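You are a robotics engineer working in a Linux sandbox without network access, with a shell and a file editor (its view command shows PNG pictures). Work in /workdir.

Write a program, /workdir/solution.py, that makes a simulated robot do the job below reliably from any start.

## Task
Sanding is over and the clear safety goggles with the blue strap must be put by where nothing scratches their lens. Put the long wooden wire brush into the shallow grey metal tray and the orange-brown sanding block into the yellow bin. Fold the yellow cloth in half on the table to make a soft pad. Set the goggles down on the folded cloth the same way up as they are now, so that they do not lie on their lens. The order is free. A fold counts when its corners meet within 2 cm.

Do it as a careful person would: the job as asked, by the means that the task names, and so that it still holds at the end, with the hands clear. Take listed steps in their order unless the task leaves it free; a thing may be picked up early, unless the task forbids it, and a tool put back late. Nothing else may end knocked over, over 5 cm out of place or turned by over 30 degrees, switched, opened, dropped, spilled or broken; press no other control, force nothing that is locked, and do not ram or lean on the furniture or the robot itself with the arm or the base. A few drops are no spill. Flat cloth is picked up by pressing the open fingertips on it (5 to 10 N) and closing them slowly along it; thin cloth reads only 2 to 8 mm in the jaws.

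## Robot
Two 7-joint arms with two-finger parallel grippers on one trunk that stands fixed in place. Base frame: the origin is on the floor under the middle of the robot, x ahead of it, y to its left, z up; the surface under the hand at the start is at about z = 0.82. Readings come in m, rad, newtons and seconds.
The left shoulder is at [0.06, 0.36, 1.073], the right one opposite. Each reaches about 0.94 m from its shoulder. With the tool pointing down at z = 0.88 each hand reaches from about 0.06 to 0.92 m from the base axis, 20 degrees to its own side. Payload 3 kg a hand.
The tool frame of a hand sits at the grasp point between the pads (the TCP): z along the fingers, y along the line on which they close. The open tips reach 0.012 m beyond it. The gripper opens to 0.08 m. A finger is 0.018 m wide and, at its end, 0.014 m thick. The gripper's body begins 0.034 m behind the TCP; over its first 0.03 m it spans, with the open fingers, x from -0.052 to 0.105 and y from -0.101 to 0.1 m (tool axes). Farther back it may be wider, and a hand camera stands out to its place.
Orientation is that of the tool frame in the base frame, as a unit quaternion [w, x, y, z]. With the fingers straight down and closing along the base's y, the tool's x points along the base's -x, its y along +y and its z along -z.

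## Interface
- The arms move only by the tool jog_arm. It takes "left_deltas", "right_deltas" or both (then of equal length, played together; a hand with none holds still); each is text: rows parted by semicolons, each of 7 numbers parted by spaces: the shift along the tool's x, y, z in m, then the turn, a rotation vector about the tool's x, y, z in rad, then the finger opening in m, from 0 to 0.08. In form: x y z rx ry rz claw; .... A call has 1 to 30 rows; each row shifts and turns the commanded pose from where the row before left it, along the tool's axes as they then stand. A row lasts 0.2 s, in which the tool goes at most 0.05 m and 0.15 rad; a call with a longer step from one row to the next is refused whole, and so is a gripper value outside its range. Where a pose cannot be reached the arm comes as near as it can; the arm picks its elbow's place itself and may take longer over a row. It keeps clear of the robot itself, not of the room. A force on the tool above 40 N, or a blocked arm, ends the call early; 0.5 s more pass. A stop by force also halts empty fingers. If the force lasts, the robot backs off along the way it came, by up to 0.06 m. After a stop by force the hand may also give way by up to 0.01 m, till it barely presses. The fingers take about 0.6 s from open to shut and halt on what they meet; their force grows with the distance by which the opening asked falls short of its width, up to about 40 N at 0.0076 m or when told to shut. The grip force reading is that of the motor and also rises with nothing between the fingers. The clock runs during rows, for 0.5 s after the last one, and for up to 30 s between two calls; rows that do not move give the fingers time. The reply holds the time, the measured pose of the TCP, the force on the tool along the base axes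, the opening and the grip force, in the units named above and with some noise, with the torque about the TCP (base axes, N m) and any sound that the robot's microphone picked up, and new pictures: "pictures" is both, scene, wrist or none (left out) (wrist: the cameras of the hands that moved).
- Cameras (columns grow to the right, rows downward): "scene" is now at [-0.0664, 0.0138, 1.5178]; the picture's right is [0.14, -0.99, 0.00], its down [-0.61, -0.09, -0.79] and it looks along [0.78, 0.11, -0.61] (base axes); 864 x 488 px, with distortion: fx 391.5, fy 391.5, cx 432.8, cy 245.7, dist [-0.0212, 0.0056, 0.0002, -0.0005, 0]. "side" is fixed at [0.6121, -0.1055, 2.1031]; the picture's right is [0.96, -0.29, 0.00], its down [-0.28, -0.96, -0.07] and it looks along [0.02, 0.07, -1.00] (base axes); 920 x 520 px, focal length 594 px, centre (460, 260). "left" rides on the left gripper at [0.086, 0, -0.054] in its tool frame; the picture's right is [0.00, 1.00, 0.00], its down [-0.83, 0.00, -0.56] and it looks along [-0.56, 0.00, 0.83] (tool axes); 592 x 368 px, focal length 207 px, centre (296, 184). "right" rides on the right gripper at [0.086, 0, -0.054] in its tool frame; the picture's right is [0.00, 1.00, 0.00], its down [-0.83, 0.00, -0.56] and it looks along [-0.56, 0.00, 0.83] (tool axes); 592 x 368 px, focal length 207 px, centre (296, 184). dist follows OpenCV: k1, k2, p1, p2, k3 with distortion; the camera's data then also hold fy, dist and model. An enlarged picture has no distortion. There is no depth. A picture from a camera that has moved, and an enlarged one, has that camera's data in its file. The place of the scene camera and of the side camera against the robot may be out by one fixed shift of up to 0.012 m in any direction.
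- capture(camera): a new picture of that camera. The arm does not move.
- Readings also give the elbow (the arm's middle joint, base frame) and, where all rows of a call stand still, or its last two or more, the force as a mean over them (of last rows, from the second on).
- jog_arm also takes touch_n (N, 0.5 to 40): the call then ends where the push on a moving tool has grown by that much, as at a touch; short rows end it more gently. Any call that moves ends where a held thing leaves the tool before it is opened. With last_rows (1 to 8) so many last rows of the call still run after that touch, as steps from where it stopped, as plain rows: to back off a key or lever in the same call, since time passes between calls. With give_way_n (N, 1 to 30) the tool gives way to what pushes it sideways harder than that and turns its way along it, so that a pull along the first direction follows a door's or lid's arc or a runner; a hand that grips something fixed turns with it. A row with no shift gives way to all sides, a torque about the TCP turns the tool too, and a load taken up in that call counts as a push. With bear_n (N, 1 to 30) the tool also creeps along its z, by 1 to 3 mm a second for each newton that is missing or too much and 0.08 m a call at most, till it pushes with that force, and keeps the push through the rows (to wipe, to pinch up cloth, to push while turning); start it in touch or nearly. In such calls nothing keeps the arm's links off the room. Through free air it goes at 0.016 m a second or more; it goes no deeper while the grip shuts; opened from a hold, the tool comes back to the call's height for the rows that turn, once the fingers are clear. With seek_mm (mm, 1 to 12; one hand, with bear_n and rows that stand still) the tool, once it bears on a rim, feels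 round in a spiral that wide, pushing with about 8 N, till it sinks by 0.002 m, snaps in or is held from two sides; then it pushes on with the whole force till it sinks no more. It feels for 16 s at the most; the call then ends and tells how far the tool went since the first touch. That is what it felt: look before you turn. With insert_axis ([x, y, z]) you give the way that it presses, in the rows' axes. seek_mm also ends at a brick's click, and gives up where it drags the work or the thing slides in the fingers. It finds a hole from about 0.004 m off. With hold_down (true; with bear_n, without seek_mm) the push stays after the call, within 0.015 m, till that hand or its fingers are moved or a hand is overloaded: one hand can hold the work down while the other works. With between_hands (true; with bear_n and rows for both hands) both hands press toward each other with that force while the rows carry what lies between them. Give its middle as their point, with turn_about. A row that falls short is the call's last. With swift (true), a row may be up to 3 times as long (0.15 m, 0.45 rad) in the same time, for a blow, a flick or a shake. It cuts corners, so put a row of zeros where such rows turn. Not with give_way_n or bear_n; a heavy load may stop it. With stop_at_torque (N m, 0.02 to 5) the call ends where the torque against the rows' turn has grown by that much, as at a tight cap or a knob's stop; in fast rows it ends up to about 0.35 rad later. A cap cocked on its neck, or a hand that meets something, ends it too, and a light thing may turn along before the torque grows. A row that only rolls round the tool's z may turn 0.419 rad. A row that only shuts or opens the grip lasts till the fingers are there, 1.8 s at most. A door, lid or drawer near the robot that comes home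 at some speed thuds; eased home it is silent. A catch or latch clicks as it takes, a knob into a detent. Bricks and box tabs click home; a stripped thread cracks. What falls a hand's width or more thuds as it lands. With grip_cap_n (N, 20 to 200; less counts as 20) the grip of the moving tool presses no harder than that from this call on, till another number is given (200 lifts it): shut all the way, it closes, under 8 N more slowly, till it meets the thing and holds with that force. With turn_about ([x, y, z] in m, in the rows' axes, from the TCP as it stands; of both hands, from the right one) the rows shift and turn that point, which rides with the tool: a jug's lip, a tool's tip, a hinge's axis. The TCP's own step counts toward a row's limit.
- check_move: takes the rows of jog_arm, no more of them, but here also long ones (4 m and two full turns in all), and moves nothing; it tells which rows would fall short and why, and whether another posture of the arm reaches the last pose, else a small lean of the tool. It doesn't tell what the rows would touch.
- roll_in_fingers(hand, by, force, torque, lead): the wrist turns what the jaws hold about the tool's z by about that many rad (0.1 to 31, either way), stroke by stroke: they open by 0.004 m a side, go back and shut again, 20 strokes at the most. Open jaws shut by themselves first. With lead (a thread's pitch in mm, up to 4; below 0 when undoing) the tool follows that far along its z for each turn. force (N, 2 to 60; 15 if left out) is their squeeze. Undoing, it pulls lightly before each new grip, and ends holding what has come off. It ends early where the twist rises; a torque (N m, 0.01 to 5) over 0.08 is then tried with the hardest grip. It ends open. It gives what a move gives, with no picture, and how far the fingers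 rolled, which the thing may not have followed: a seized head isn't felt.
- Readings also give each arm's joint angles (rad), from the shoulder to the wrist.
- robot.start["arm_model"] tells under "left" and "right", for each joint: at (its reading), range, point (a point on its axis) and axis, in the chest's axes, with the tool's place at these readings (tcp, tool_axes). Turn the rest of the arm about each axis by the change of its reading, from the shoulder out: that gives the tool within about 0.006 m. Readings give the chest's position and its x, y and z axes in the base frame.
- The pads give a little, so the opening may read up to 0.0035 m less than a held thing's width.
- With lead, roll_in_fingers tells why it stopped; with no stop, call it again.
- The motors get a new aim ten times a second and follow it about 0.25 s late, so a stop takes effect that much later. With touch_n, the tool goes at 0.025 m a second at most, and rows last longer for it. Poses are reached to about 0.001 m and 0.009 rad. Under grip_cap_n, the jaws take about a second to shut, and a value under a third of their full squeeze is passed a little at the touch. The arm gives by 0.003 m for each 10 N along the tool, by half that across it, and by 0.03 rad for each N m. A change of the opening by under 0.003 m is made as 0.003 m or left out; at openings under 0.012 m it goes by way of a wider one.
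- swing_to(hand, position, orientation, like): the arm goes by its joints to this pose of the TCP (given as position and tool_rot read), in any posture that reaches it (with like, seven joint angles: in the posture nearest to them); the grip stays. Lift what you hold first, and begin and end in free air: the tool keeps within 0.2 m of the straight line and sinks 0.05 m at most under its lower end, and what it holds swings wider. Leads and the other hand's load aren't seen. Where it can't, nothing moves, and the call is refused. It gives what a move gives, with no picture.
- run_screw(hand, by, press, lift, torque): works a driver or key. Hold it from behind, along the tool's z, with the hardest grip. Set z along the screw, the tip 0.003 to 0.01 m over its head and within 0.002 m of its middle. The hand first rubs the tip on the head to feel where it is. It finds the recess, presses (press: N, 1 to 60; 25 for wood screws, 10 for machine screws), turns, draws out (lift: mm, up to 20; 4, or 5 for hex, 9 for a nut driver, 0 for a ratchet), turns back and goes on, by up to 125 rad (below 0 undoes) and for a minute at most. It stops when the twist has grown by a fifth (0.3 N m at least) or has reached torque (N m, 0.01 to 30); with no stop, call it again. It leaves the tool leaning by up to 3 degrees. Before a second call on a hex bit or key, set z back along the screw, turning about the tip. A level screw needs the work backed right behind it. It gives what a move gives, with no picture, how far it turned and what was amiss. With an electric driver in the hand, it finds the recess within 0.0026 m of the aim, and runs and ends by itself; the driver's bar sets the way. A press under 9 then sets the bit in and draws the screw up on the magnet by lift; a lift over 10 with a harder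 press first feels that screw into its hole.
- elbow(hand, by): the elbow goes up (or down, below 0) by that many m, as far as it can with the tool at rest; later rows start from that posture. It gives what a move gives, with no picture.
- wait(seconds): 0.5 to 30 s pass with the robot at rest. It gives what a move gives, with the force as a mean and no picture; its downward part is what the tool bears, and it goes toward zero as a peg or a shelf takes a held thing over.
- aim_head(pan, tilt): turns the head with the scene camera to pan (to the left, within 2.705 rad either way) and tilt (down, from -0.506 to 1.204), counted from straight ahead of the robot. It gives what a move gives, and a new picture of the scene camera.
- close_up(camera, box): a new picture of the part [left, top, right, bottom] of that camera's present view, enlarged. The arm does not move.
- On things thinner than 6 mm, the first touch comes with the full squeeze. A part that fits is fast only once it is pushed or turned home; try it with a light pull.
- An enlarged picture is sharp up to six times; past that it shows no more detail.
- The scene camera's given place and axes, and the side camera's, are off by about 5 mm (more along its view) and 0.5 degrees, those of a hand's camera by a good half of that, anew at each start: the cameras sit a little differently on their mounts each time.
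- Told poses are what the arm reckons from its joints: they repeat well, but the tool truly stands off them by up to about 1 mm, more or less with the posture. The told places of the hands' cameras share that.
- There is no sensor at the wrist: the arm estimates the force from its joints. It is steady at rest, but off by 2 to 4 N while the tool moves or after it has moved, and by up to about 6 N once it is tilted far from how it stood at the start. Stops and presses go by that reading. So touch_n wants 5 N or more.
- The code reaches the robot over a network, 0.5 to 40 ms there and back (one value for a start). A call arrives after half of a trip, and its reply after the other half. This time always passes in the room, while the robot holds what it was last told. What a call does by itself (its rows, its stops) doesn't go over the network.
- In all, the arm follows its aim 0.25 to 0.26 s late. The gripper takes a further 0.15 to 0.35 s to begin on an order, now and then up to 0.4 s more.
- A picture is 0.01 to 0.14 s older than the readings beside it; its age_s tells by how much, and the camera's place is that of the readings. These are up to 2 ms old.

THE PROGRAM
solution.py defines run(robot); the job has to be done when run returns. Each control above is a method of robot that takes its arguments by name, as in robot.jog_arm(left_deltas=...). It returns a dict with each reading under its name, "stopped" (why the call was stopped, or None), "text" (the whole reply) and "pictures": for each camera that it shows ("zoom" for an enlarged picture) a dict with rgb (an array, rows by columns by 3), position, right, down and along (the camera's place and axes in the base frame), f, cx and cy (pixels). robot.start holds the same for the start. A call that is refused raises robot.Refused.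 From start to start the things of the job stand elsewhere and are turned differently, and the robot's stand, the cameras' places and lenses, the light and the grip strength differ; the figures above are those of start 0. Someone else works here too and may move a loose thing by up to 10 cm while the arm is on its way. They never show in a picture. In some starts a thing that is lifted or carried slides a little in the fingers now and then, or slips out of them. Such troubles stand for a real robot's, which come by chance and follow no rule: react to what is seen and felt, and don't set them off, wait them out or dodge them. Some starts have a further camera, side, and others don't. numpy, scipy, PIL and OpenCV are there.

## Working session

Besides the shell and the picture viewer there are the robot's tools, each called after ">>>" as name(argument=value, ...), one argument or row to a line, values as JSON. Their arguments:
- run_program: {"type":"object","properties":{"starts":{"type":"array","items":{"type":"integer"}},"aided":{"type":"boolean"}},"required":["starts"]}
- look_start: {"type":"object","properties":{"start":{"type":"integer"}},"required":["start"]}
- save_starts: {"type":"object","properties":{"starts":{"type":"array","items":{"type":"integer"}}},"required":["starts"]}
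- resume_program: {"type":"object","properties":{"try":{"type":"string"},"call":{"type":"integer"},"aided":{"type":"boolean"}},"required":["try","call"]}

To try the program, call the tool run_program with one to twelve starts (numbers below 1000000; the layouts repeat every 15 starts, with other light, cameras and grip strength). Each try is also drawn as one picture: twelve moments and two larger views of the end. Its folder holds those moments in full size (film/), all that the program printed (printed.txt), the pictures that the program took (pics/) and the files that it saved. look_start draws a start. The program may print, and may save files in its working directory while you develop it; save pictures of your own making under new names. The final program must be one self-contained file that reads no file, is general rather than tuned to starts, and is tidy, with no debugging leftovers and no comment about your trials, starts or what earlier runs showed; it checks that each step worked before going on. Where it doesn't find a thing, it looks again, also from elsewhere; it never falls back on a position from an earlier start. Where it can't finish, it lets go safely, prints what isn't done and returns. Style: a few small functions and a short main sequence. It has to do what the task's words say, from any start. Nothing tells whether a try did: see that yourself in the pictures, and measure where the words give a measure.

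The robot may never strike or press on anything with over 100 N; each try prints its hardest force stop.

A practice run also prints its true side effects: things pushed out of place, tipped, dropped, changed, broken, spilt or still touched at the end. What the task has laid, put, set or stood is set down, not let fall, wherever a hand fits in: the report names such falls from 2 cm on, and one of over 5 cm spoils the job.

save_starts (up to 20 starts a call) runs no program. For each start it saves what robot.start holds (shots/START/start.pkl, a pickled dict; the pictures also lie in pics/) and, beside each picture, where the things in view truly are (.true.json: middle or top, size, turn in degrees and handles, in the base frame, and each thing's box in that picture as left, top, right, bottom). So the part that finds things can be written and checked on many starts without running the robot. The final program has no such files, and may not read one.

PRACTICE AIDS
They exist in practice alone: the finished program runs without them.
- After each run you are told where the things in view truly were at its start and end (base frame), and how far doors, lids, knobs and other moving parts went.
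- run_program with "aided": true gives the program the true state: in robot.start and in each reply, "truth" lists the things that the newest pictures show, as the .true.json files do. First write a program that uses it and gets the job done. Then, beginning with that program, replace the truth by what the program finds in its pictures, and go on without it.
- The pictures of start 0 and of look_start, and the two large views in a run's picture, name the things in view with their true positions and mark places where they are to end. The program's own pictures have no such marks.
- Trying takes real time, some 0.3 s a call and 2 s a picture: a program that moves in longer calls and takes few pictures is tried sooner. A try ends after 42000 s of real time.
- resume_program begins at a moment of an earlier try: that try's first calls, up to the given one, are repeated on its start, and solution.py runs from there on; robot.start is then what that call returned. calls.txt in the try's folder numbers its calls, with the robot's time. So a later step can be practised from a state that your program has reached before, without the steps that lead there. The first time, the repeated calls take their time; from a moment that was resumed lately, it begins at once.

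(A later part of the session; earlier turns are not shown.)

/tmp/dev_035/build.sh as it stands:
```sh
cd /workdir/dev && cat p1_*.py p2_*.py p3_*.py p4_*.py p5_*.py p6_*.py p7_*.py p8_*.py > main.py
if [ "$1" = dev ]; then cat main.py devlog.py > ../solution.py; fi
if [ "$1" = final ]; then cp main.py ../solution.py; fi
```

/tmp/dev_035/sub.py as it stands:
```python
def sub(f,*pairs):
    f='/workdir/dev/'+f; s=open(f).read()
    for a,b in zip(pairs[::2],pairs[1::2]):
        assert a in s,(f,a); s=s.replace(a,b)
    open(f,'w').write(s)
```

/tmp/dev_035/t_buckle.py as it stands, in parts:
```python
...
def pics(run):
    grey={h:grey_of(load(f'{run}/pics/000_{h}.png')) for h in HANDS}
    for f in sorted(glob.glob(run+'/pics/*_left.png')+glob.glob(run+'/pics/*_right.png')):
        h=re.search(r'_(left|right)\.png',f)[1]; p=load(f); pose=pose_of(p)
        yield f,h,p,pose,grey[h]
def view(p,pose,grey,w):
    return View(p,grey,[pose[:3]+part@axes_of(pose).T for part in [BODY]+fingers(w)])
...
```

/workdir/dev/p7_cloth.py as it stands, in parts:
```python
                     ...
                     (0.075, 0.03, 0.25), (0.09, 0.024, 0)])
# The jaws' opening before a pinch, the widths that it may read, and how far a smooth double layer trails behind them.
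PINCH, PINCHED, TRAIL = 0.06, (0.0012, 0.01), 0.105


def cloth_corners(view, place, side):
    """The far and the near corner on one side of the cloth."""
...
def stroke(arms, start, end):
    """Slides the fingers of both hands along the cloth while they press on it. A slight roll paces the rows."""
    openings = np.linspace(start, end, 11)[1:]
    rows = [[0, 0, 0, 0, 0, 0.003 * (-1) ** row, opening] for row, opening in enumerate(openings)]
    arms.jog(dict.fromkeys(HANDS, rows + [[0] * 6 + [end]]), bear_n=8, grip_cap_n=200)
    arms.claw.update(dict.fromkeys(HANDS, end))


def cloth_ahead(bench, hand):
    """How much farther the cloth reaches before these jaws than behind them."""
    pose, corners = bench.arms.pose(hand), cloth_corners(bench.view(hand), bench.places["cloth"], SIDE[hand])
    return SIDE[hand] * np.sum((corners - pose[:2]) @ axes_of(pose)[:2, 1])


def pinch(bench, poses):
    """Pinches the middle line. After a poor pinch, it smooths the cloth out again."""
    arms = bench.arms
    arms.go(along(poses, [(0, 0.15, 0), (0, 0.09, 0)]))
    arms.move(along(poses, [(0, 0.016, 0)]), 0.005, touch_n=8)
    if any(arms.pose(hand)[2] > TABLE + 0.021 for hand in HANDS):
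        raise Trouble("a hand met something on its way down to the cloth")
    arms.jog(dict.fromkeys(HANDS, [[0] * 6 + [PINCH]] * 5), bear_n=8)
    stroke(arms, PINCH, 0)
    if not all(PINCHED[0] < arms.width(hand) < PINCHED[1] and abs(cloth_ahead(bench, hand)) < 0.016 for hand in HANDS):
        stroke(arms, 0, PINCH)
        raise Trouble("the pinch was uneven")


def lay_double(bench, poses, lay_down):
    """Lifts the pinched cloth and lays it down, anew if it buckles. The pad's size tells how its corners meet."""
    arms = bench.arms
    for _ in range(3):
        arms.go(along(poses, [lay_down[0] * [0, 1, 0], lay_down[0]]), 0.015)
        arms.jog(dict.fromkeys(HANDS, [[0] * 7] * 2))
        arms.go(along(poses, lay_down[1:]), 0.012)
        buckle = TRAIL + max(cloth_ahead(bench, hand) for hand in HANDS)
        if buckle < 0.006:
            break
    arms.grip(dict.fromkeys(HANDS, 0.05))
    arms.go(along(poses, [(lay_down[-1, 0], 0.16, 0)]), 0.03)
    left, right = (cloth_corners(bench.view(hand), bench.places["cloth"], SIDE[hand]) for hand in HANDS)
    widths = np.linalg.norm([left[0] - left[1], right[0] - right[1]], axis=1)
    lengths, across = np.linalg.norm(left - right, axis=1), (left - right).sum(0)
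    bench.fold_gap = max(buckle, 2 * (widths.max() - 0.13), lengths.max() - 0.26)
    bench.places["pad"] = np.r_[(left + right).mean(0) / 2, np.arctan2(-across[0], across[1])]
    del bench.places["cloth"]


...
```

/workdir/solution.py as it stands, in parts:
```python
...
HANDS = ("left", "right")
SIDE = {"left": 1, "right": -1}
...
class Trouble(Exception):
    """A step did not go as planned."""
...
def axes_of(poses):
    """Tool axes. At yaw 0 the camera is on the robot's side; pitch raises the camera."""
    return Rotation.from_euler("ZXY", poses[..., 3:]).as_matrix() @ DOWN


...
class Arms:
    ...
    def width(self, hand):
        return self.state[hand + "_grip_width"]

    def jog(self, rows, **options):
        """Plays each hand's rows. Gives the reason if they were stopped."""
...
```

>>> resume_program(
  try="033_start237",
  call=59,
)

```text
start 237: the program ran to its end; ended at 152 s after 7 calls; force stops 0; side effects: polish cloth is still touched; picture: runs/041_start237/film.png
truly, at the start (base frame, m): wire brush middle [0.869, 0.199, 0.839], turned 98.0 degrees; silver plug tray top [0.5, -0.2, 0.824], turned 90.0 degrees; sanding block middle [0.774, 0.001, 0.837], turned -120.0 degrees; parts bin middle [0.731, -0.334, 0.87], turned -114.0 degrees; polishing cloth middle [0.499, 0.131, 0.821], its own corners [[0.632, -0.005, 0.821], [0.636, 0.255, 0.821], [0.373, 0.262, 0.821], [0.369, 0.002, 0.821]], 100% lying open; body repair table top top [0.61, -0.1, 0.82], turned 90.0 degrees; safety goggles middle [0.518, 0.402, 0.857], turned 141.0 degrees; plug tray middle [0.5, -0.2, 0.837], turned 90.0 degrees; wheel weight middle [0.67, -0.257, 0.827], turned -103.0 degrees; wheel weight middle [0.655, -0.307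, 0.827], turned -101.0 degrees; wheel weight middle [0.712, -0.276, 0.827], turned -125.0 degrees
truly, at the end (base frame, m): wire brush middle [0.5, -0.214, 0.838], turned 65.0 degrees; silver plug tray top [0.5, -0.2, 0.824], turned 90.0 degrees; sanding block middle [0.724, -0.329, 0.846], turned -111.0 degrees; parts bin middle [0.731, -0.334, 0.87], turned -114.0 degrees; polishing cloth middle [0.391, 0.132, 0.904], its own corners [[0.4, -0.003, 0.843], [0.398, 0.257, 0.844], [0.389, 0.258, 0.844], [0.394, 0.002, 0.848]], 11% lying open; body repair table top top [0.61, -0.1, 0.82], turned 90.0 degrees; safety goggles middle [0.518, 0.402, 0.857], turned 141.0 degrees; plug tray middle [0.5, -0.2, 0.837], turned 90.0 degrees; wheel weight middle [0.67, -0.257, 0.827], turned -103.0 degrees; wheel weight middle [0.655, -0.307, 0.827], turned -101.0 degrees
pinched 142.1 [(0.0071, 3.4, 0.8339, 10.2), (0.0058, 3.5, 0.834, 8.1)] None
up 1 143.0 [(0.0071, 3.9, 0.834, 6.8), (0.0054, 2.5, 0.834, 6.1)] None
up 2 143.9 [(0.0064, 2.3, 0.834, 4.5), (0.0054, 2.6, 0.8341, 4.4)] None
up 3 145.3 [(0.0027, 21.2, 0.8341, 3.6), (0.0027, 20.3, 0.8342, 2.8)] None
up 4 146.3 [(0.0027, 21.0, 0.8343, 0.7), (0.0027, 21.5, 0.8343, 0.4)] None
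up 5 147.2 [(0.0027, 20.8, 0.8355, 0.8), (0.0027, 21.2, 0.8351, -1.1)] None
up 6 148.1 [(0.0027, 21.3, 0.8361, 1.0), (0.0027, 20.6, 0.8362, 0.7)] None
lifted 152.2 [(0.0027, 20.7, 0.966, -0.7), (0.0027, 21.2, 0.965, -1.8)] None
```

```bash
cd /workdir/dev; python3 - <<'EOF'
from sub import sub
sub('p7_cloth.py',
'''# The jaws' opening before a pinch, the widths that it may read, and how far a smooth double layer trails behind them.
PINCH, PINCHED, TRAIL = 0.06, (0.0012, 0.01), 0.105
''', '''PINCH, PINCHED = 0.06, (0.0012, 0.008)  # the jaws' opening before a pinch, and the widths that a pinch may read
''',
'''def cloth_ahead(bench, hand):
    """How much farther the cloth reaches before these jaws than behind them."""
''', '''def corners_ahead(bench, hand):
    """How far the cloth's far and near corner lie before these jaws."""
''',
'return SIDE[hand] * np.sum((corners - pose[:2]) @ axes_of(pose)[:2, 1])', 'return SIDE[hand] * (corners - pose[:2]) @ axes_of(pose)[:2, 1]',
'''    """Pinches the middle line. After a poor pinch, it smooths the cloth out again."""''',
'''    """Pinches the middle line and gives the length that is left free. After a poor pinch, it smooths the cloth out."""''',
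'''    if not all(PINCHED[0] < arms.width(hand) < PINCHED[1] and abs(cloth_ahead(bench, hand)) < 0.016 for hand in HANDS):
        stroke(arms, 0, PINCH)
        raise Trouble("the pinch was uneven")
''', '''    ease_off = [[0, 0, -0.001, 0, 0, 0, 0]] * 5 + [[0] * 7] * 3  # jaws that press on the bench may not shut fully
    arms.jog(dict.fromkeys(HANDS, ease_off))
    far, near = np.transpose([corners_ahead(bench, hand) for hand in HANDS])
    if abs(far + near).max() > 0.016 or not all(PINCHED[0] < arms.width(hand) < PINCHED[1] for hand in HANDS):
        stroke(arms, 0, PINCH)
        raise Trouble("the pinch was uneven")
    return -near
''',
'def lay_double(bench, poses, lay_down):', 'def lay_double(bench, poses, lay_down, free_length):',
'buckle = TRAIL + max(cloth_ahead(bench, hand) for hand in HANDS)', 'buckle = max(free_length + [corners_ahead(bench, hand).sum() for hand in HANDS])',
'''        pinch(bench, poses)
        lay_double(bench, poses, lay_down)
''', '''        free_length = pinch(bench, poses)
        lay_double(bench, poses, lay_down, free_length)
''')
EOF
cd /workdir; sh dev/build.sh final; awk 'length>120' solution.py; sed -n '/^def stroke/,/^# ----/p' solution.py; grep -n "cloth_ahead\|TRAIL" solution.py dev/devlog.py
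python3 - <<'EOF'
import sys; sys.path.insert(0,'/workdir/dev')
from t_buckle import *
L=list(pics('runs/035_start246'))
for f,h,p,pose,g in L:
    if pose[2]<0.85:
        c=cloth_corners(view(p,pose,g,0.003),np.array([0.56,-0.025,-0.47]),SIDE[h]); print(f[-13:],(SIDE[h]*(c-pose[:2])@axes_of(pose)[:2,1]*1000).round())
EOF
```

```text
def stroke(arms, start, end):
    """Slides the fingers of both hands along the cloth while they press on it. A slight roll paces the rows."""
    openings = np.linspace(start, end, 11)[1:]
    rows = [[0, 0, 0, 0, 0, 0.003 * (-1) ** row, opening] for row, opening in enumerate(openings)]
    arms.jog(dict.fromkeys(HANDS, rows + [[0] * 6 + [end]]), bear_n=8, grip_cap_n=200)
    arms.claw.update(dict.fromkeys(HANDS, end))


def corners_ahead(bench, hand):
    """How far the cloth's far and near corner lie before these jaws."""
    pose, corners = bench.arms.pose(hand), cloth_corners(bench.view(hand), bench.places["cloth"], SIDE[hand])
    return SIDE[hand] * (corners - pose[:2]) @ axes_of(pose)[:2, 1]


def pinch(bench, poses):
    """Pinches the middle line and gives the length that is left free. After a poor pinch, it smooths the cloth out."""
    arms = bench.arms
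    arms.go(along(poses, [(0, 0.15, 0), (0, 0.09, 0)]))
    arms.move(along(poses, [(0, 0.016, 0)]), 0.005, touch_n=8)
    if any(arms.pose(hand)[2] > TABLE + 0.021 for hand in HANDS):
        raise Trouble("a hand met something on its way down to the cloth")
    arms.jog(dict.fromkeys(HANDS, [[0] * 6 + [PINCH]] * 5), bear_n=8)
    stroke(arms, PINCH, 0)
    ease_off = [[0, 0, -0.001, 0, 0, 0, 0]] * 5 + [[0] * 7] * 3  # jaws that press on the bench may not shut fully
    arms.jog(dict.fromkeys(HANDS, ease_off))
    far, near = np.transpose([corners_ahead(bench, hand) for hand in HANDS])
    if abs(far + near).max() > 0.016 or not all(PINCHED[0] < arms.width(hand) < PINCHED[1] for hand in HANDS):
        stroke(arms, 0, PINCH)
        raise Trouble("the pinch was uneven")
    return -near


def lay_double(bench, poses, lay_down, free_length):
    """Lifts the pinched cloth and lays it down, anew if it buckles. The pad's size tells how its corners meet."""
    arms = bench.arms
    for _ in range(3):
        arms.go(along(poses, [lay_down[0] * [0, 1, 0], lay_down[0]]), 0.015)
        arms.jog(dict.fromkeys(HANDS, [[0] * 7] * 2))
        arms.go(along(poses, lay_down[1:]), 0.012)
        buckle = max(free_length + [corners_ahead(bench, hand).sum() for hand in HANDS])
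        if buckle < 0.006:
            break
    arms.grip(dict.fromkeys(HANDS, 0.05))
    arms.go(along(poses, [(lay_down[-1, 0], 0.16, 0)]), 0.03)
    left, right = (cloth_corners(bench.view(hand), bench.places["cloth"], SIDE[hand]) for hand in HANDS)
    widths = np.linalg.norm([left[0] - left[1], right[0] - right[1]], axis=1)
    lengths, across = np.linalg.norm(left - right, axis=1), (left - right).sum(0)
    bench.fold_gap = max(buckle, 2 * (widths.max() - 0.13), lengths.max() - 0.26)
    bench.places["pad"] = np.r_[(left + right).mean(0) / 2, np.arctan2(-across[0], across[1])]
    del bench.places["cloth"]


def fold(bench):
    """Folds the cloth with both hands, unless that has been done."""
    if bench.fold_gap is None:
        bench.survey(["cloth"])
        poses, lay_down = plan_fold(bench, hover_over_cloth(bench))
        free_length = pinch(bench, poses)
        lay_double(bench, poses, lay_down, free_length)
    if bench.fold_gap > 0.02:
        raise Trouble("the cloth's corners do not meet")


# ---------------------------------------------------------------- the job
/162_left.png [ 101. -105.]
163_right.png [110. -95.]
/167_left.png [   3. -108.]
168_right.png [  96. -103.]
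/173_left.png [  -3. -105.]
174_right.png [  98. -104.]
/178_left.png [   2. -107.]
179_right.png [  97. -105.]
```

```bash
cd /workdir; cat dev/p7_cloth.py; cat dev/build.sh; cmp solution.py dev/main.py; wc solution.py
```

```text
# ---------------------------------------------------------------- folding

# The pinched middle line's way as (forward, up, tilt): held up so that both halves hang, then laid down
# as it is drawn away, with the fingertips tilted back so that the cloth trails behind them.
LAY_DOWN = np.array([(-0.11, 0.145, 0), (-0.09, 0.125, 0.5), (-0.03, 0.104, 0.6), (0.03, 0.064, 0.5),
                     (0.075, 0.03, 0.25), (0.09, 0.024, 0)])
PINCH, PINCHED = 0.06, (0.0012, 0.008)  # the jaws' opening before a pinch, and the widths that a pinch may read


def cloth_corners(view, place, side):
    """The far and the near corner on one side of the cloth."""
    corner, size = place[:2] - 0.22, (440, 440)
    yellow = np.uint8(view.from_above(view.likeness("yellow"), corner, size, TABLE + 0.001) > 0.4)
    around = view.outline(CLOTH, place, corner, size, TABLE, 0.001, 0.03)
    points = corner + 0.001 * np.argwhere(cv2.morphologyEx(yellow, cv2.MORPH_OPEN, np.ones((3, 3))) & around)[:, ::-1]
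    if not len(points):
        raise Trouble("the cloth is not seen from above")
    ways = turned([(1, side, 0), (-1, side, 0)], wrapped(place[2], np.pi / 2))[:, :2]
    return points[np.argmax(points @ ways.T, axis=0)]


def pinch_poses(middles, inset):
    """Poses for pinching a little inside the middles of the two side edges, with the cameras outward."""
    across = (middles["left"] - middles["right"]) / np.linalg.norm(middles["left"] - middles["right"])
    yaw = np.arctan2(across[1], across[0]) - np.pi / 2
    return {hand: np.r_[middles[hand] - side * inset[hand] * across, TABLE + 0.001, yaw - side * np.pi / 2, 0, 0]
            for hand, side in SIDE.items()}


def along(poses, way):
    """Both hands' paths for a way of (forward, up, tilt) points."""
    yaw = poses["left"][3] + np.pi / 2
    return {hand: pose + [(ahead * np.cos(yaw), ahead * np.sin(yaw), up, 0, -SIDE[hand] * tilt, 0)
                          for ahead, up, tilt in way] for hand, pose in poses.items()}


def plan_fold(bench, middles):
    """The pinching poses and the way to lay the cloth down that keep the hands off its neighbours."""
    maps, points = bench.maps([0.008]), hand_points(PINCH)
    options = combos((0, 0.015, 0.03, 0.045), (0, 0.015, 0.03), (0, -0.03, 0.03, -0.06, -0.09), (0, 0.5, 1))
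    for left, right, shift, less_tilt in options[np.argsort(abs(options) @ [4, 4, 1, 0.1], kind="stable")]:
        poses = pinch_poses(middles, {"left": 0.025 + left, "right": 0.025 + right})
        lay_down = LAY_DOWN * [1, 1, 1 - less_tilt] + [shift, 0, 0]
        paths = along(poses, [(0, 0.013, 0), *lay_down[1:]])
        if left + right < 0.05 and all(rises(hand, paths[hand], points, maps).max() < 0.003 for hand in HANDS):
            return poses, lay_down
    raise Trouble("something stands too near the cloth")


def hover_over_cloth(bench):
    """Hovers over both side edges of the cloth and gives their middles."""
    place = bench.places["cloth"]
    rough = {hand: placed([0, 0.13 * SIDE[hand], 0], [*place[:2], wrapped(place[2], np.pi / 2)])[:2] for hand in HANDS}
    hover = {hand: pose + HOVER * 1.2 for hand, pose in pinch_poses(rough, dict.fromkeys(HANDS, 0.025)).items()}
    bench.arms.claw.update(dict.fromkeys(HANDS, PINCH))
    bench.arms.travel(hover)
    corners = {hand: cloth_corners(bench.view(hand), place, SIDE[hand]) for hand in HANDS}
    if any(np.linalg.norm(corners[hand].mean(0) - rough[hand]) > 0.026 for hand in HANDS):
        raise Trouble("the cloth is not where it was")
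    return {hand: corners[hand].mean(0) for hand in HANDS}


def stroke(arms, start, end):
    """Slides the fingers of both hands along the cloth while they press on it. A slight roll paces the rows."""
    openings = np.linspace(start, end, 11)[1:]
    rows = [[0, 0, 0, 0, 0, 0.003 * (-1) ** row, opening] for row, opening in enumerate(openings)]
    arms.jog(dict.fromkeys(HANDS, rows + [[0] * 6 + [end]]), bear_n=8, grip_cap_n=200)
    arms.claw.update(dict.fromkeys(HANDS, end))


def corners_ahead(bench, hand):
    """How far the cloth's far and near corner lie before these jaws."""
    pose, corners = bench.arms.pose(hand), cloth_corners(bench.view(hand), bench.places["cloth"], SIDE[hand])
    return SIDE[hand] * (corners - pose[:2]) @ axes_of(pose)[:2, 1]


def pinch(bench, poses):
    """Pinches the middle line and gives the length that is left free. After a poor pinch, it smooths the cloth out."""
    arms = bench.arms
    arms.go(along(poses, [(0, 0.15, 0), (0, 0.09, 0)]))
    arms.move(along(poses, [(0, 0.016, 0)]), 0.005, touch_n=8)
    if any(arms.pose(hand)[2] > TABLE + 0.021 for hand in HANDS):
        raise Trouble("a hand met something on its way down to the cloth")
    arms.jog(dict.fromkeys(HANDS, [[0] * 6 + [PINCH]] * 5), bear_n=8)
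    stroke(arms, PINCH, 0)
    ease_off = [[0, 0, -0.001, 0, 0, 0, 0]] * 5 + [[0] * 7] * 3  # jaws that press on the bench may not shut fully
    arms.jog(dict.fromkeys(HANDS, ease_off))
    far, near = np.transpose([corners_ahead(bench, hand) for hand in HANDS])
    if abs(far + near).max() > 0.016 or not all(PINCHED[0] < arms.width(hand) < PINCHED[1] for hand in HANDS):
        stroke(arms, 0, PINCH)
        raise Trouble("the pinch was uneven")
    return -near


def lay_double(bench, poses, lay_down, free_length):
    """Lifts the pinched cloth and lays it down, anew if it buckles. The pad's size tells how its corners meet."""
    arms = bench.arms
    for _ in range(3):
        arms.go(along(poses, [lay_down[0] * [0, 1, 0], lay_down[0]]), 0.015)
        arms.jog(dict.fromkeys(HANDS, [[0] * 7] * 2))
        arms.go(along(poses, lay_down[1:]), 0.012)
        buckle = max(free_length + [corners_ahead(bench, hand).sum() for hand in HANDS])
        if buckle < 0.006:
            break
    arms.grip(dict.fromkeys(HANDS, 0.05))
    arms.go(along(poses, [(lay_down[-1, 0], 0.16, 0)]), 0.03)
    left, right = (cloth_corners(bench.view(hand), bench.places["cloth"], SIDE[hand]) for hand in HANDS)
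    widths = np.linalg.norm([left[0] - left[1], right[0] - right[1]], axis=1)
    lengths, across = np.linalg.norm(left - right, axis=1), (left - right).sum(0)
    bench.fold_gap = max(buckle, 2 * (widths.max() - 0.13), lengths.max() - 0.26)
    bench.places["pad"] = np.r_[(left + right).mean(0) / 2, np.arctan2(-across[0], across[1])]
    del bench.places["cloth"]


def fold(bench):
    """Folds the cloth with both hands, unless that has been done."""
    if bench.fold_gap is None:
        bench.survey(["cloth"])
        poses, lay_down = plan_fold(bench, hover_over_cloth(bench))
        free_length = pinch(bench, poses)
        lay_double(bench, poses, lay_down, free_length)
    if bench.fold_gap > 0.02:
        raise Trouble("the cloth's corners do not meet")
cd /workdir/dev && cat p1_*.py p2_*.py p3_*.py p4_*.py p5_*.py p6_*.py p7_*.py p8_*.py > main.py
if [ "$1" = dev ]; then cat main.py devlog.py > ../solution.py; fi
if [ "$1" = final ]; then cp main.py ../solution.py; fi
 1120  6725 55531 solution.py
```

```bash
cd /workdir; cat dev/p8_main.py; cat dev/t_buckle.py; ls runs | tail -20
```

```text
# ---------------------------------------------------------------- the job

def attempt(bench, step, *arguments):
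    """Runs a step up to three times, letting go after each failure. Gives the reason if it never worked."""
    for _ in range(3):
        try:
            return step(bench, *arguments)
        except Trouble as trouble:
            reason = str(trouble)
            print(f"{step.__name__}: {reason}")
            let_go(bench)
    return reason


def run(robot):
    bench = Bench(robot)
    attempt(bench, Bench.survey, ["cloth", "bin", "tray", "block", "brush", "goggles"])
    for _ in range(2):  # the second round only redoes what is not seen to be done
        troubles = {"block into the bin": attempt(bench, put_away, "block"),
                    "brush into the tray": attempt(bench, put_away, "brush"),
                    "folding the cloth": attempt(bench, fold),
                    "goggles onto the cloth": attempt(bench, put_away, "goggles")}
        attempt(bench, Bench.survey, [])
    undone = [f"{step} ({trouble})" for step, trouble in troubles.items() if trouble]
    print("Not done: " + "; ".join(undone) if undone else "All done.")
"""recompute the cloth corner measures from a run's saved hand pictures (pose from the camera data)"""
import sys,glob,json,re; sys.path.insert(0,'/workdir/dev')
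from main import *
from PIL import Image
def load(f):
    d=json.load(open(f[:-3]+'json')); d['rgb']=np.array(Image.open(f).convert('RGB')); return d
C=np.array([[0,1,0],[-0.83,0,-0.56],[-0.56,0,0.83]]); C=C/np.linalg.norm(C,axis=1,keepdims=True)
def pose_of(p):
    A=np.array([p['right'],p['down'],p['along']]).T@C
    turn=Rotation.from_matrix(A)*Rotation.from_matrix(DOWN)
    return np.r_[np.array(p['position'])-A@[0.086,0,-0.054],turn.as_euler('ZXY')]
def pics(run):
    grey={h:grey_of(load(f'{run}/pics/000_{h}.png')) for h in HANDS}
    for f in sorted(glob.glob(run+'/pics/*_left.png')+glob.glob(run+'/pics/*_right.png')):
        h=re.search(r'_(left|right)\.png',f)[1]; p=load(f); pose=pose_of(p)
        yield f,h,p,pose,grey[h]
def view(p,pose,grey,w):
    return View(p,grey,[pose[:3]+part@axes_of(pose).T for part in [BODY]+fingers(w)])
if __name__=='__main__':
  for run in sys.argv[1:]:
    out=[];place=None;pin={}
    for f,h,p,pose,grey in pics(run):
        if abs(abs(wrapped(pose[3]))-np.pi/2)>0.25 or pose[2]>0.85: continue
        kind='pinch' if pose[2]<0.839 else 'laid'
        if kind=='pinch': pin[h]=pose
        place=np.r_[pin[h][:2]+[0,-SIDE[h]*0.105],0]
        c=cloth_corners(view(p,pose,grey,0.005),place,SIDE[h]); a=SIDE[h]*(c-pose[:2])@axes_of(pose)[:2,1]*1000
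        out.append(f"{f.split('/')[-1][:5]} {kind[0]} {a[0]:.0f}/{a[1]:.0f}={a.sum()+(110 if kind=='laid' else 0):.0f}")
    print(run.split('/')[-1],' | '.join(out))
033_start240
034_start237
035_start238
035_start239
035_start241
035_start242
035_start243
035_start244
035_start245
035_start246
035_start247
035_start248
035_start249
035_start252
036_start241
037_start241
038_start241
039_start237
040_start241
041_start237
```

```bash
cd /workdir; python3 dev/t_buckle.py runs/035_start246 runs/035_start241 runs/035_start238; ls runs/035_start246/pics | tail -40; sed -n 1,330p dev/main.py
```

```text
035_start246 
035_start241 095_l p 101/-103=-1 | 096_r p 104/-102=1 | 114_l p 62/-63=-2 | 115_r p 85/-85=1 | 120_l l 0/-58=52 | 121_r l -1/-84=25 | 125_l l -0/-58=51 | 126_r l -1/-84=25 | 131_l l -0/-57=53 | 132_r l -0/-81=29
035_start238 091_l p 103/-103=-0 | 092_r p 108/-102=6 | 097_l l 1/-107=4 | 098_r l -9/-107=-6
155_left.json
155_left.png
156_right.json
156_right.png
162_left.json
162_left.png
163_right.json
163_right.png
167_left.json
167_left.png
168_right.json
168_right.png
173_left.json
173_left.png
174_right.json
174_right.png
178_left.json
178_left.png
179_right.json
179_right.png
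183_left.json
183_left.png
184_right.json
184_right.png
187_left.json
187_left.png
194_left.json
194_left.png
195_right.json
195_right.png
201_left.json
201_left.png
204_left.json
204_left.png
205_right.json
205_right.png
206_left.json
206_left.png
207_right.json
207_right.png
"""Brush into the tray, block into the bin, cloth folded in half, goggles onto the cloth.

Things are found by fitting their outlines to the hand cameras' pictures. Grips and set-downs
are chosen against a height map of the bench, and each step is checked with a new look.
A thing's place is (x, y, yaw); a hand's pose is (x, y, z, yaw, roll, pitch).
"""
import contextlib
import itertools
from collections import namedtuple

import cv2
import numpy as np
from scipy.ndimage import maximum_filter
from scipy.spatial.transform import Rotation

HANDS = ("left", "right")
SIDE = {"left": 1, "right": -1}
OTHER = {"left": "right", "right": "left"}
TABLE = 0.82
OPEN = 0.08


class Trouble(Exception):
    """A step did not go as planned."""


# ---------------------------------------------------------------- shapes

def combos(*values):
    return np.array(list(itertools.product(*values)), float)


def slab(x, y, bottom, top):
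    return combos((-x, x), (-y, y), (bottom, top))


def walls(outline, depth=None):
    """Upright panels that hang from a line of points, down to the bench or by a given depth."""
    top = np.array(outline, float)
    foot = top * [1, 1, 0] if depth is None else top - [0, 0, depth]
    return [np.r_[top[i:i + 2], foot[i:i + 2]] for i in range(len(top) - 1)]


def mirrored(half):
    return [(-x, y, z) for x, y, z in half[::-1]] + list(half)


BLOCK = [np.r_[slab(0.054, 0.032, 0.004, 0.027), slab(0.047, 0.025, 0.027, 0.035)]]
BLOCK_ON_EDGE = [slab(0.054, 0.016, 0.002, 0.067)]
BRUSH = [np.r_[slab(0.115, 0.014, 0.026, 0.034), slab(0.111, 0.01, 0.022, 0.038)]]
TRAY_RIM = mirrored([(0, 0.0835, 0.035), (0.1285, 0.0835, 0.035), (0.1285, -0.0835, 0.035), (0, -0.0835, 0.035)])
BIN = walls(mirrored([(0, 0.11, 0.1), (0.075, 0.11, 0.1), (0.075, -0.055, 0.1), (0.075, -0.073, 0.083),
                      (0.075, -0.092, 0.067), (0.075, -0.11, 0.05), (0, -0.11, 0.05)]))
BIN_SIDES = [np.r_[combos((x,), (-0.11, 0.11), (0.047,)), combos((x,), (-0.055, 0.11), (0.096,))]
             for x in (-0.075, 0.075)]
BIN_FACES = BIN_SIDES + [combos((-0.075, 0.075), (0.11,), (0.047, 0.096)), slab(0.075, 0.11, 0, 0.047)]
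STRAP = walls(mirrored([(0.016, 0.078, 0.026), (0.044, 0.069, 0.029), (0.066, 0.052, 0.034),
                        (0.079, 0.026, 0.042), (0.079, -0.002, 0.0485)]), 0.02)
FRAME = [np.array(mirrored([(0.035, -0.032, 0.077), (0.035, -0.078, 0.077)]))] + [
    combos((side * 0.035, side * 0.08), (-0.07, -0.005), (0, 0.074)) for side in (-1, 1)]
CLOTH = [slab(0.13, 0.13, 0, 0.002)]
PAD = [slab(0.0625, 0.13, 0, 0.006)]

# The parts that show the colour, their extra thickness, the parts that are in the hand's way,
# the turn after which the thing looks the same, and the overlap that counts as having seen it.
Shape = namedtuple("Shape", "colour coloured thickness solid period least_fit")
SHAPES = {
    "brush": Shape("wood", BRUSH, 0, BRUSH, np.pi, 0.5),
    "block": Shape("orange", BLOCK, 0, BLOCK, np.pi, 0.5),
    "goggles": Shape("blue", STRAP, 0.0021, STRAP + FRAME, 2 * np.pi, 0.53),
    "tray": Shape("bright line", walls(TRAY_RIM, 0.001), 0.003, walls(TRAY_RIM), np.pi, 0.45),
    "bin": Shape("deep yellow", BIN_FACES, 0, BIN, 2 * np.pi, 0.55),
    "cloth": Shape("yellow", CLOTH, 0, CLOTH, np.pi / 2, 0.7),
    "pad": Shape("yellow", PAD, 0, PAD, np.pi, 0.45),
}
TOPPLED = {  # the other ways that a thing may lie after a fall
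    "brush": [SHAPES["brush"]._replace(coloured=[slab(0.115, 0.006, 0.016, 0.028)])],
    "block": [Shape("orange or red", parts, 0, parts, np.pi, 0.5) for parts in (BLOCK_ON_EDGE, BLOCK)],
}


def turned(points, yaw):
    c, s = np.cos(yaw), np.sin(yaw)
    return np.asarray(points) @ np.array([[c, s, 0], [-s, c, 0], [0, 0, 1]])


def placed(points, place):
    return turned(points, place[2]) + [place[0], place[1], TABLE]


def wrapped(angle, period=2 * np.pi):
    return (angle + period / 2) % period - period / 2


def close(pose, other, distance, angle):
    return np.linalg.norm(pose[:3] - other[:3]) < distance and np.abs(wrapped(pose[3:] - other[3:])).max() < angle


def fill(image, points, value=1):
    hull = cv2.convexHull(np.round(np.clip(points, -3000, 3000) * 8).astype(np.int32))
    cv2.fillConvexPoly(image, hull, value, shift=3)


def grown(image, cells):
    return cv2.dilate(image, cv2.getStructuringElement(cv2.MORPH_ELLIPSE, (2 * cells + 1,) * 2))


# ---------------------------------------------------------------- seeing

COLOURS = {  # ranges of hue (degrees from yellow toward red), chroma and lightness, against the bench's grey
    "wood": ((19, 55), (0.12, 0.38), (0.45, 9)),
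    "orange": ((25, 55), (0.33, 0.95), (0.25, 9)),
    "orange or red": ((25, 85), (0.4, 0.95), (-0.5, 9)),
    "yellow": ((-10, 23), (0.42, 1.0), (-0.3, 9)),
    "bright yellow": ((-10, 30), (0.42, 9), (0.25, 9)),
    "deep yellow": ((-10, 30), (0.76, 9), (-9, 9)),
    "blue": ((175, 245), (0.17, 9), (-9, 9)),
}

Fit = namedtuple("Fit", "quality covered place shape")


def tints(rgb):
    red, green, blue = np.log(cv2.GaussianBlur(rgb.astype(np.float32), (0, 0), 0.6) + 8).transpose(2, 0, 1)
    return np.dstack([red - green, green - blue, red])


def grey_of(picture):
    """The camera's colour cast and exposure, from its darker neutral pixels."""
    pixels = tints(picture["rgb"])
    neutral = (np.hypot(pixels[..., 0], pixels[..., 1]) < 0.45) & (picture["rgb"].max(2) < 245)
    return np.percentile(pixels[neutral], 30, axis=0).astype(np.float32)


def between(values, limits, softness):
    return np.clip(np.minimum(values - limits[0], limits[1] - values) / softness + 0.5, 0, 1)


class View:
    """One undistorted picture, with the parts blanked that the hands and their loads hide."""

    def __init__(self, picture, grey, hiding=()):
        self.eye = np.array(picture["position"], float)
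        lens = [[picture["f"], 0, picture["cx"]], [0, picture["f"], picture["cy"]], [0, 0, 1]]
        self.camera = np.array(lens) @ np.array([picture["right"], picture["down"], picture["along"]])
        red, yellow, self.light = (tints(picture["rgb"]) - grey).transpose(2, 0, 1).copy()
        self.hue, self.chroma = (np.degrees(np.arctan2(red, yellow)) + 90) % 360 - 90, np.hypot(red, yellow)
        self.washed_out = between(picture["rgb"][..., 0].astype(np.float32), (243, 999), 12) * (self.chroma < 0.6)
        hidden = np.zeros(red.shape, np.uint8)
        for part in hiding:
            rays = (part - self.eye) @ self.camera.T
            if rays[:, 2].max() > 0:
                fill(hidden, rays[:, :2] / np.maximum(rays[:, 2:], 0.005))
        self.clear = 1 - grown(hidden, 6).astype(np.float32)

    def likeness(self, colour):
        if colour == "bright line":
            ridge = cv2.morphologyEx(self.light, cv2.MORPH_TOPHAT, np.ones((7, 7)))
            return grown(between(ridge, (0.25, 9), 0.4) * between(self.chroma, (-1, 0.2), 0.1), 1) * self.clear
        hue, chroma, light = COLOURS[colour]
        return (between(self.hue, (hue[0] - 28 * self.washed_out, hue[1]), 8)
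                * between(self.chroma, chroma, min(chroma[0] / 2, 0.2)) * between(self.light, light, 0.4) * self.clear)

    def from_above(self, image, corner, size, z, cell=0.001):
        """The image laid onto the level z, with columns along x and rows along y."""
        plane = np.c_[[cell, 0, 0], [0, cell, 0], np.r_[corner, z] - self.eye]
        return cv2.warpPerspective(image.astype(np.float32), self.camera @ plane, size,
                                   flags=cv2.WARP_INVERSE_MAP | cv2.INTER_LINEAR)

    def outline(self, parts, place, corner, size, z, cell, thickness=0.0):
        """How from_above shows these parts if they stand at this place."""
        image = np.zeros(size[::-1], np.uint8)
        for part in parts:
            rays = placed(part, place) - self.eye
            points = self.eye[:2] + rays[:, :2] * (z - self.eye[2]) / np.minimum(rays[:, 2:], -0.01)
            fill(image, (points - corner) / cell)
        return grown(image, round(thickness / cell))


def half_span(view, shape, near, z):
    """How far the outline can reach from the thing's middle, as seen from above."""
    rays = np.vstack([placed(np.vstack(shape.coloured), (*near, yaw)) for yaw in np.arange(0, 6.3, 0.4)]) - view.eye
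    return min(np.abs(view.eye[:2] + rays[:, :2] * (z - view.eye[2]) / rays[:, 2:] - near).max() + 0.025, 0.35)


def search(view, shape, likeness, near, radius, z, cell=0.004):
    """Rough places within radius of near, with the best fitting ones first."""
    half, shift = int(half_span(view, shape, near, z) / cell), int(radius / cell)
    side = 2 * (half + shift) + 1
    fine = (view.from_above(image, near - (half + shift + 0.375) * cell, (4 * side,) * 2, z, cell / 4)
            for image in (likeness, view.clear))
    colour, clear = (cv2.resize(image, (side, side), interpolation=cv2.INTER_AREA) for image in fine)
    corner, size = near - half * cell, (2 * half + 1,) * 2
    yaws, overlaps = np.arange(0, shape.period, np.radians(5)), []
    for yaw in yaws:
        inside = np.float32(view.outline(shape.coloured, (*near, yaw), corner, size, z, cell, shape.thickness))
        round_it = grown(inside, 3) - inside
        union = cv2.matchTemplate(np.dstack([0.4 + 0.6 * clear, colour]), np.dstack([inside, round_it]), cv2.TM_CCORR)
        overlaps.append(cv2.matchTemplate(colour, inside, cv2.TM_CCORR) / (union + 1))
    overlaps = np.array(overlaps)
    peaks = np.argwhere(overlaps == maximum_filter(overlaps, (1, 15, 15)))
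    turn, row, column = peaks[np.argsort(-overlaps[tuple(peaks.T)])[:1500]].T
    return np.c_[near + (np.c_[column, row] - shift) * cell, yaws[turn]]


def refine(view, shape, likeness, place, z, cell=0.001):
    """Nudges a place until the outline covers the most colour."""
    half = int((half_span(view, shape, place[:2], z) + 0.02) / cell)
    corner, size = place[:2] - half * cell, (2 * half + 1,) * 2
    colour, clear = (view.from_above(image, corner, size, z, cell) for image in (likeness, view.clear))
    gain = colour - 0.3 * clear

    def outline(at, parts=shape.coloured):
        return view.outline(parts, at, corner, size, z, cell, shape.thickness)

    def covered(at):
        inside = outline(at)
        return cv2.mean(gain, inside)[0] * cv2.countNonZero(inside)

    best = covered(place)
    for step in (0.004, 0.002, 0.001, 0.0005):
        for _ in range(12):
            tries = place + step * np.r_[np.eye(3), -np.eye(3)] * [1, 1, 12]
            scores = [covered(at) for at in tries]
            if max(scores) <= best:
                break
            best, place = max(scores), tries[np.argmax(scores)]
    purity = np.sum(colour * grown(outline(place), 4)) / (np.sum(colour * grown(outline(place), 18)) + 1)
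    parts = [outline(place, [part]) for part in shape.coloured]
    shown = np.abs([cv2.mean(colour + 0.25 * (1 - clear), part)[0] for part in parts])
    weights = np.sqrt([cv2.countNonZero(part) + 1 for part in parts])
    return Fit(purity * np.average(np.sqrt(shown), weights=weights) ** 2, best, place, shape)


def distinct(rows, differ, count):
    """The first rows that differ from all that were picked before them."""
    while len(rows) and count:
        yield rows[0]
        rows, count = rows[differ(rows, rows[0])], count - 1


def locate(view, shape, near, radius, far_edge):
    """The best fit on the bench near a place: at the likeliest spots, each turned several ways."""
    likeness, z = view.likeness(shape.colour), TABLE + np.vstack(shape.coloured)[:, 2].mean()
    unmoved = refine(view, shape, likeness, near, z)
    fits = [unmoved._replace(quality=unmoved.quality + 0.03, covered=unmoved.covered * 1.02)]
    spots = search(view, shape, likeness, near[:2], radius, z)[:, :2]
    spots = spots[spots[:, 0] < far_edge]
    for spot in distinct(spots, lambda a, b: np.linalg.norm(a - b, axis=1) > 0.1, round(12 * radius)):
        places = search(view, shape, likeness, spot, 0.06, z)
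        places = distinct(places, lambda a, b: abs(wrapped(a[:, 2] - b[2], shape.period)) > 0.9, 4)
        fits += [refine(view, shape, likeness, place, z) for place in places]
    likeliest = max(fits, key=lambda fit: fit.quality * (fit.place[0] < far_edge - 0.02))
    rivals = [fit for fit in fits if np.linalg.norm(fit.place[:2] - likeliest.place[:2]) < 0.07]
    best = max(rivals, key=lambda fit: fit.covered)
    place = np.r_[best.place[:2], near[2] + wrapped(best.place[2] - near[2], shape.period)]
    return best._replace(quality=best.quality * (place[0] < far_edge - 0.02), place=place)


# ---------------------------------------------------------------- moving

DOWN = np.diag([-1.0, 1.0, -1.0])
HOVER = np.array([0, 0, 0.13, 0, 0, 0])


def prism(section, half_width):
    return np.array([(x, y, z) for x, z in section for y in (-half_width, half_width)])


BODY = combos((-0.021, 0.021), (-0.101, 0.101), (-0.11, -0.034))
NECK = slab(0.055, 0.055, -0.3, -0.11)
WRIST = np.vstack([turned([(0.09 * np.sin(arc), 0, -0.06 * np.cos(arc)) for arc in np.arange(-1.4, 1.5, 0.1)], yaw)
                   for yaw in np.radians((0, 45, 90, 135))])  # its underside, round its middle
FITTINGS = [combos((-0.052, -0.031), (-0.016, 0.016), (-0.08, -0.043)),
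            prism([(0.075, -0.061), (0.094, -0.049), (0.091, -0.085), (0.11, -0.072)], 0.014),
            prism([(0.028, -0.087), (0.08, -0.067), (0.028, -0.097), (0.08, -0.077)], 0.006)]


def fingers(opening):
    section = [(0, 0.012), (0.014, 0.012), (0, -0.034), (0.028, -0.034)]
    return [np.array([(x, side * (opening / 2 + y), z) for y, z in section for x in (-0.009, 0.009)])
            for side in (-1, 1)]


def edge_points(boxes, spacing=0.009):
    edges = [(box[i], box[i | bit]) for box in boxes for i in range(8) for bit in (1, 2, 4) if not i & bit]
    points = np.vstack([np.linspace(a, b, int(np.linalg.norm(a - b) / spacing) + 2) for a, b in edges])
    return np.unique(points.round(4), axis=0)


def hand_points(opening):
    return edge_points([BODY] + FITTINGS + fingers(opening))


def swept_points(opening):
    """The hand's points, with those that its fingertips pass as they shut or open."""
    return np.r_[hand_points(opening), combos((-0.009, 0.009), np.arange(-opening / 2, opening / 2, 0.008), (0.012,))]


def box_points(shape):
    """Points along the edges of the box round a thing, from the bench up."""
    points = np.vstack(shape.solid)
    return edge_points([combos(*np.c_[points.min(0) * [1, 1, 0], points.max(0)])], 0.02)


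def axes_of(poses):
    """Tool axes. At yaw 0 the camera is on the robot's side; pitch raises the camera."""
    return Rotation.from_euler("ZXY", poses[..., 3:]).as_matrix() @ DOWN


def shoulder(hand):
    return np.array([0.06, 0.36 * SIDE[hand], 1.073])


def twist(hand, poses):
    """How far the last joint is from the middle of its range."""
    out = poses[..., :2] - shoulder(hand)[:2]
    return wrapped(poses[..., 3] - np.arctan2(out[..., 1], out[..., 0]) + SIDE[hand] * np.pi / 4)


def unwound(hand, pose):
    out = pose[:2] - shoulder(hand)[:2]
    return np.r_[pose[:3], np.arctan2(out[1], out[0]) - SIDE[hand] * np.pi / 4 + twist(hand, pose), pose[4:]]


def wrist(hand, poses):
    """The middle of the wrist, which lies beside the tool's axis, toward the shoulder."""
    fingers_way = axes_of(poses)[..., 2]
    behind = poses[..., :3] - 0.207 * fingers_way
    aside = np.cross(fingers_way, np.cross(shoulder(hand) - behind, fingers_way))
```

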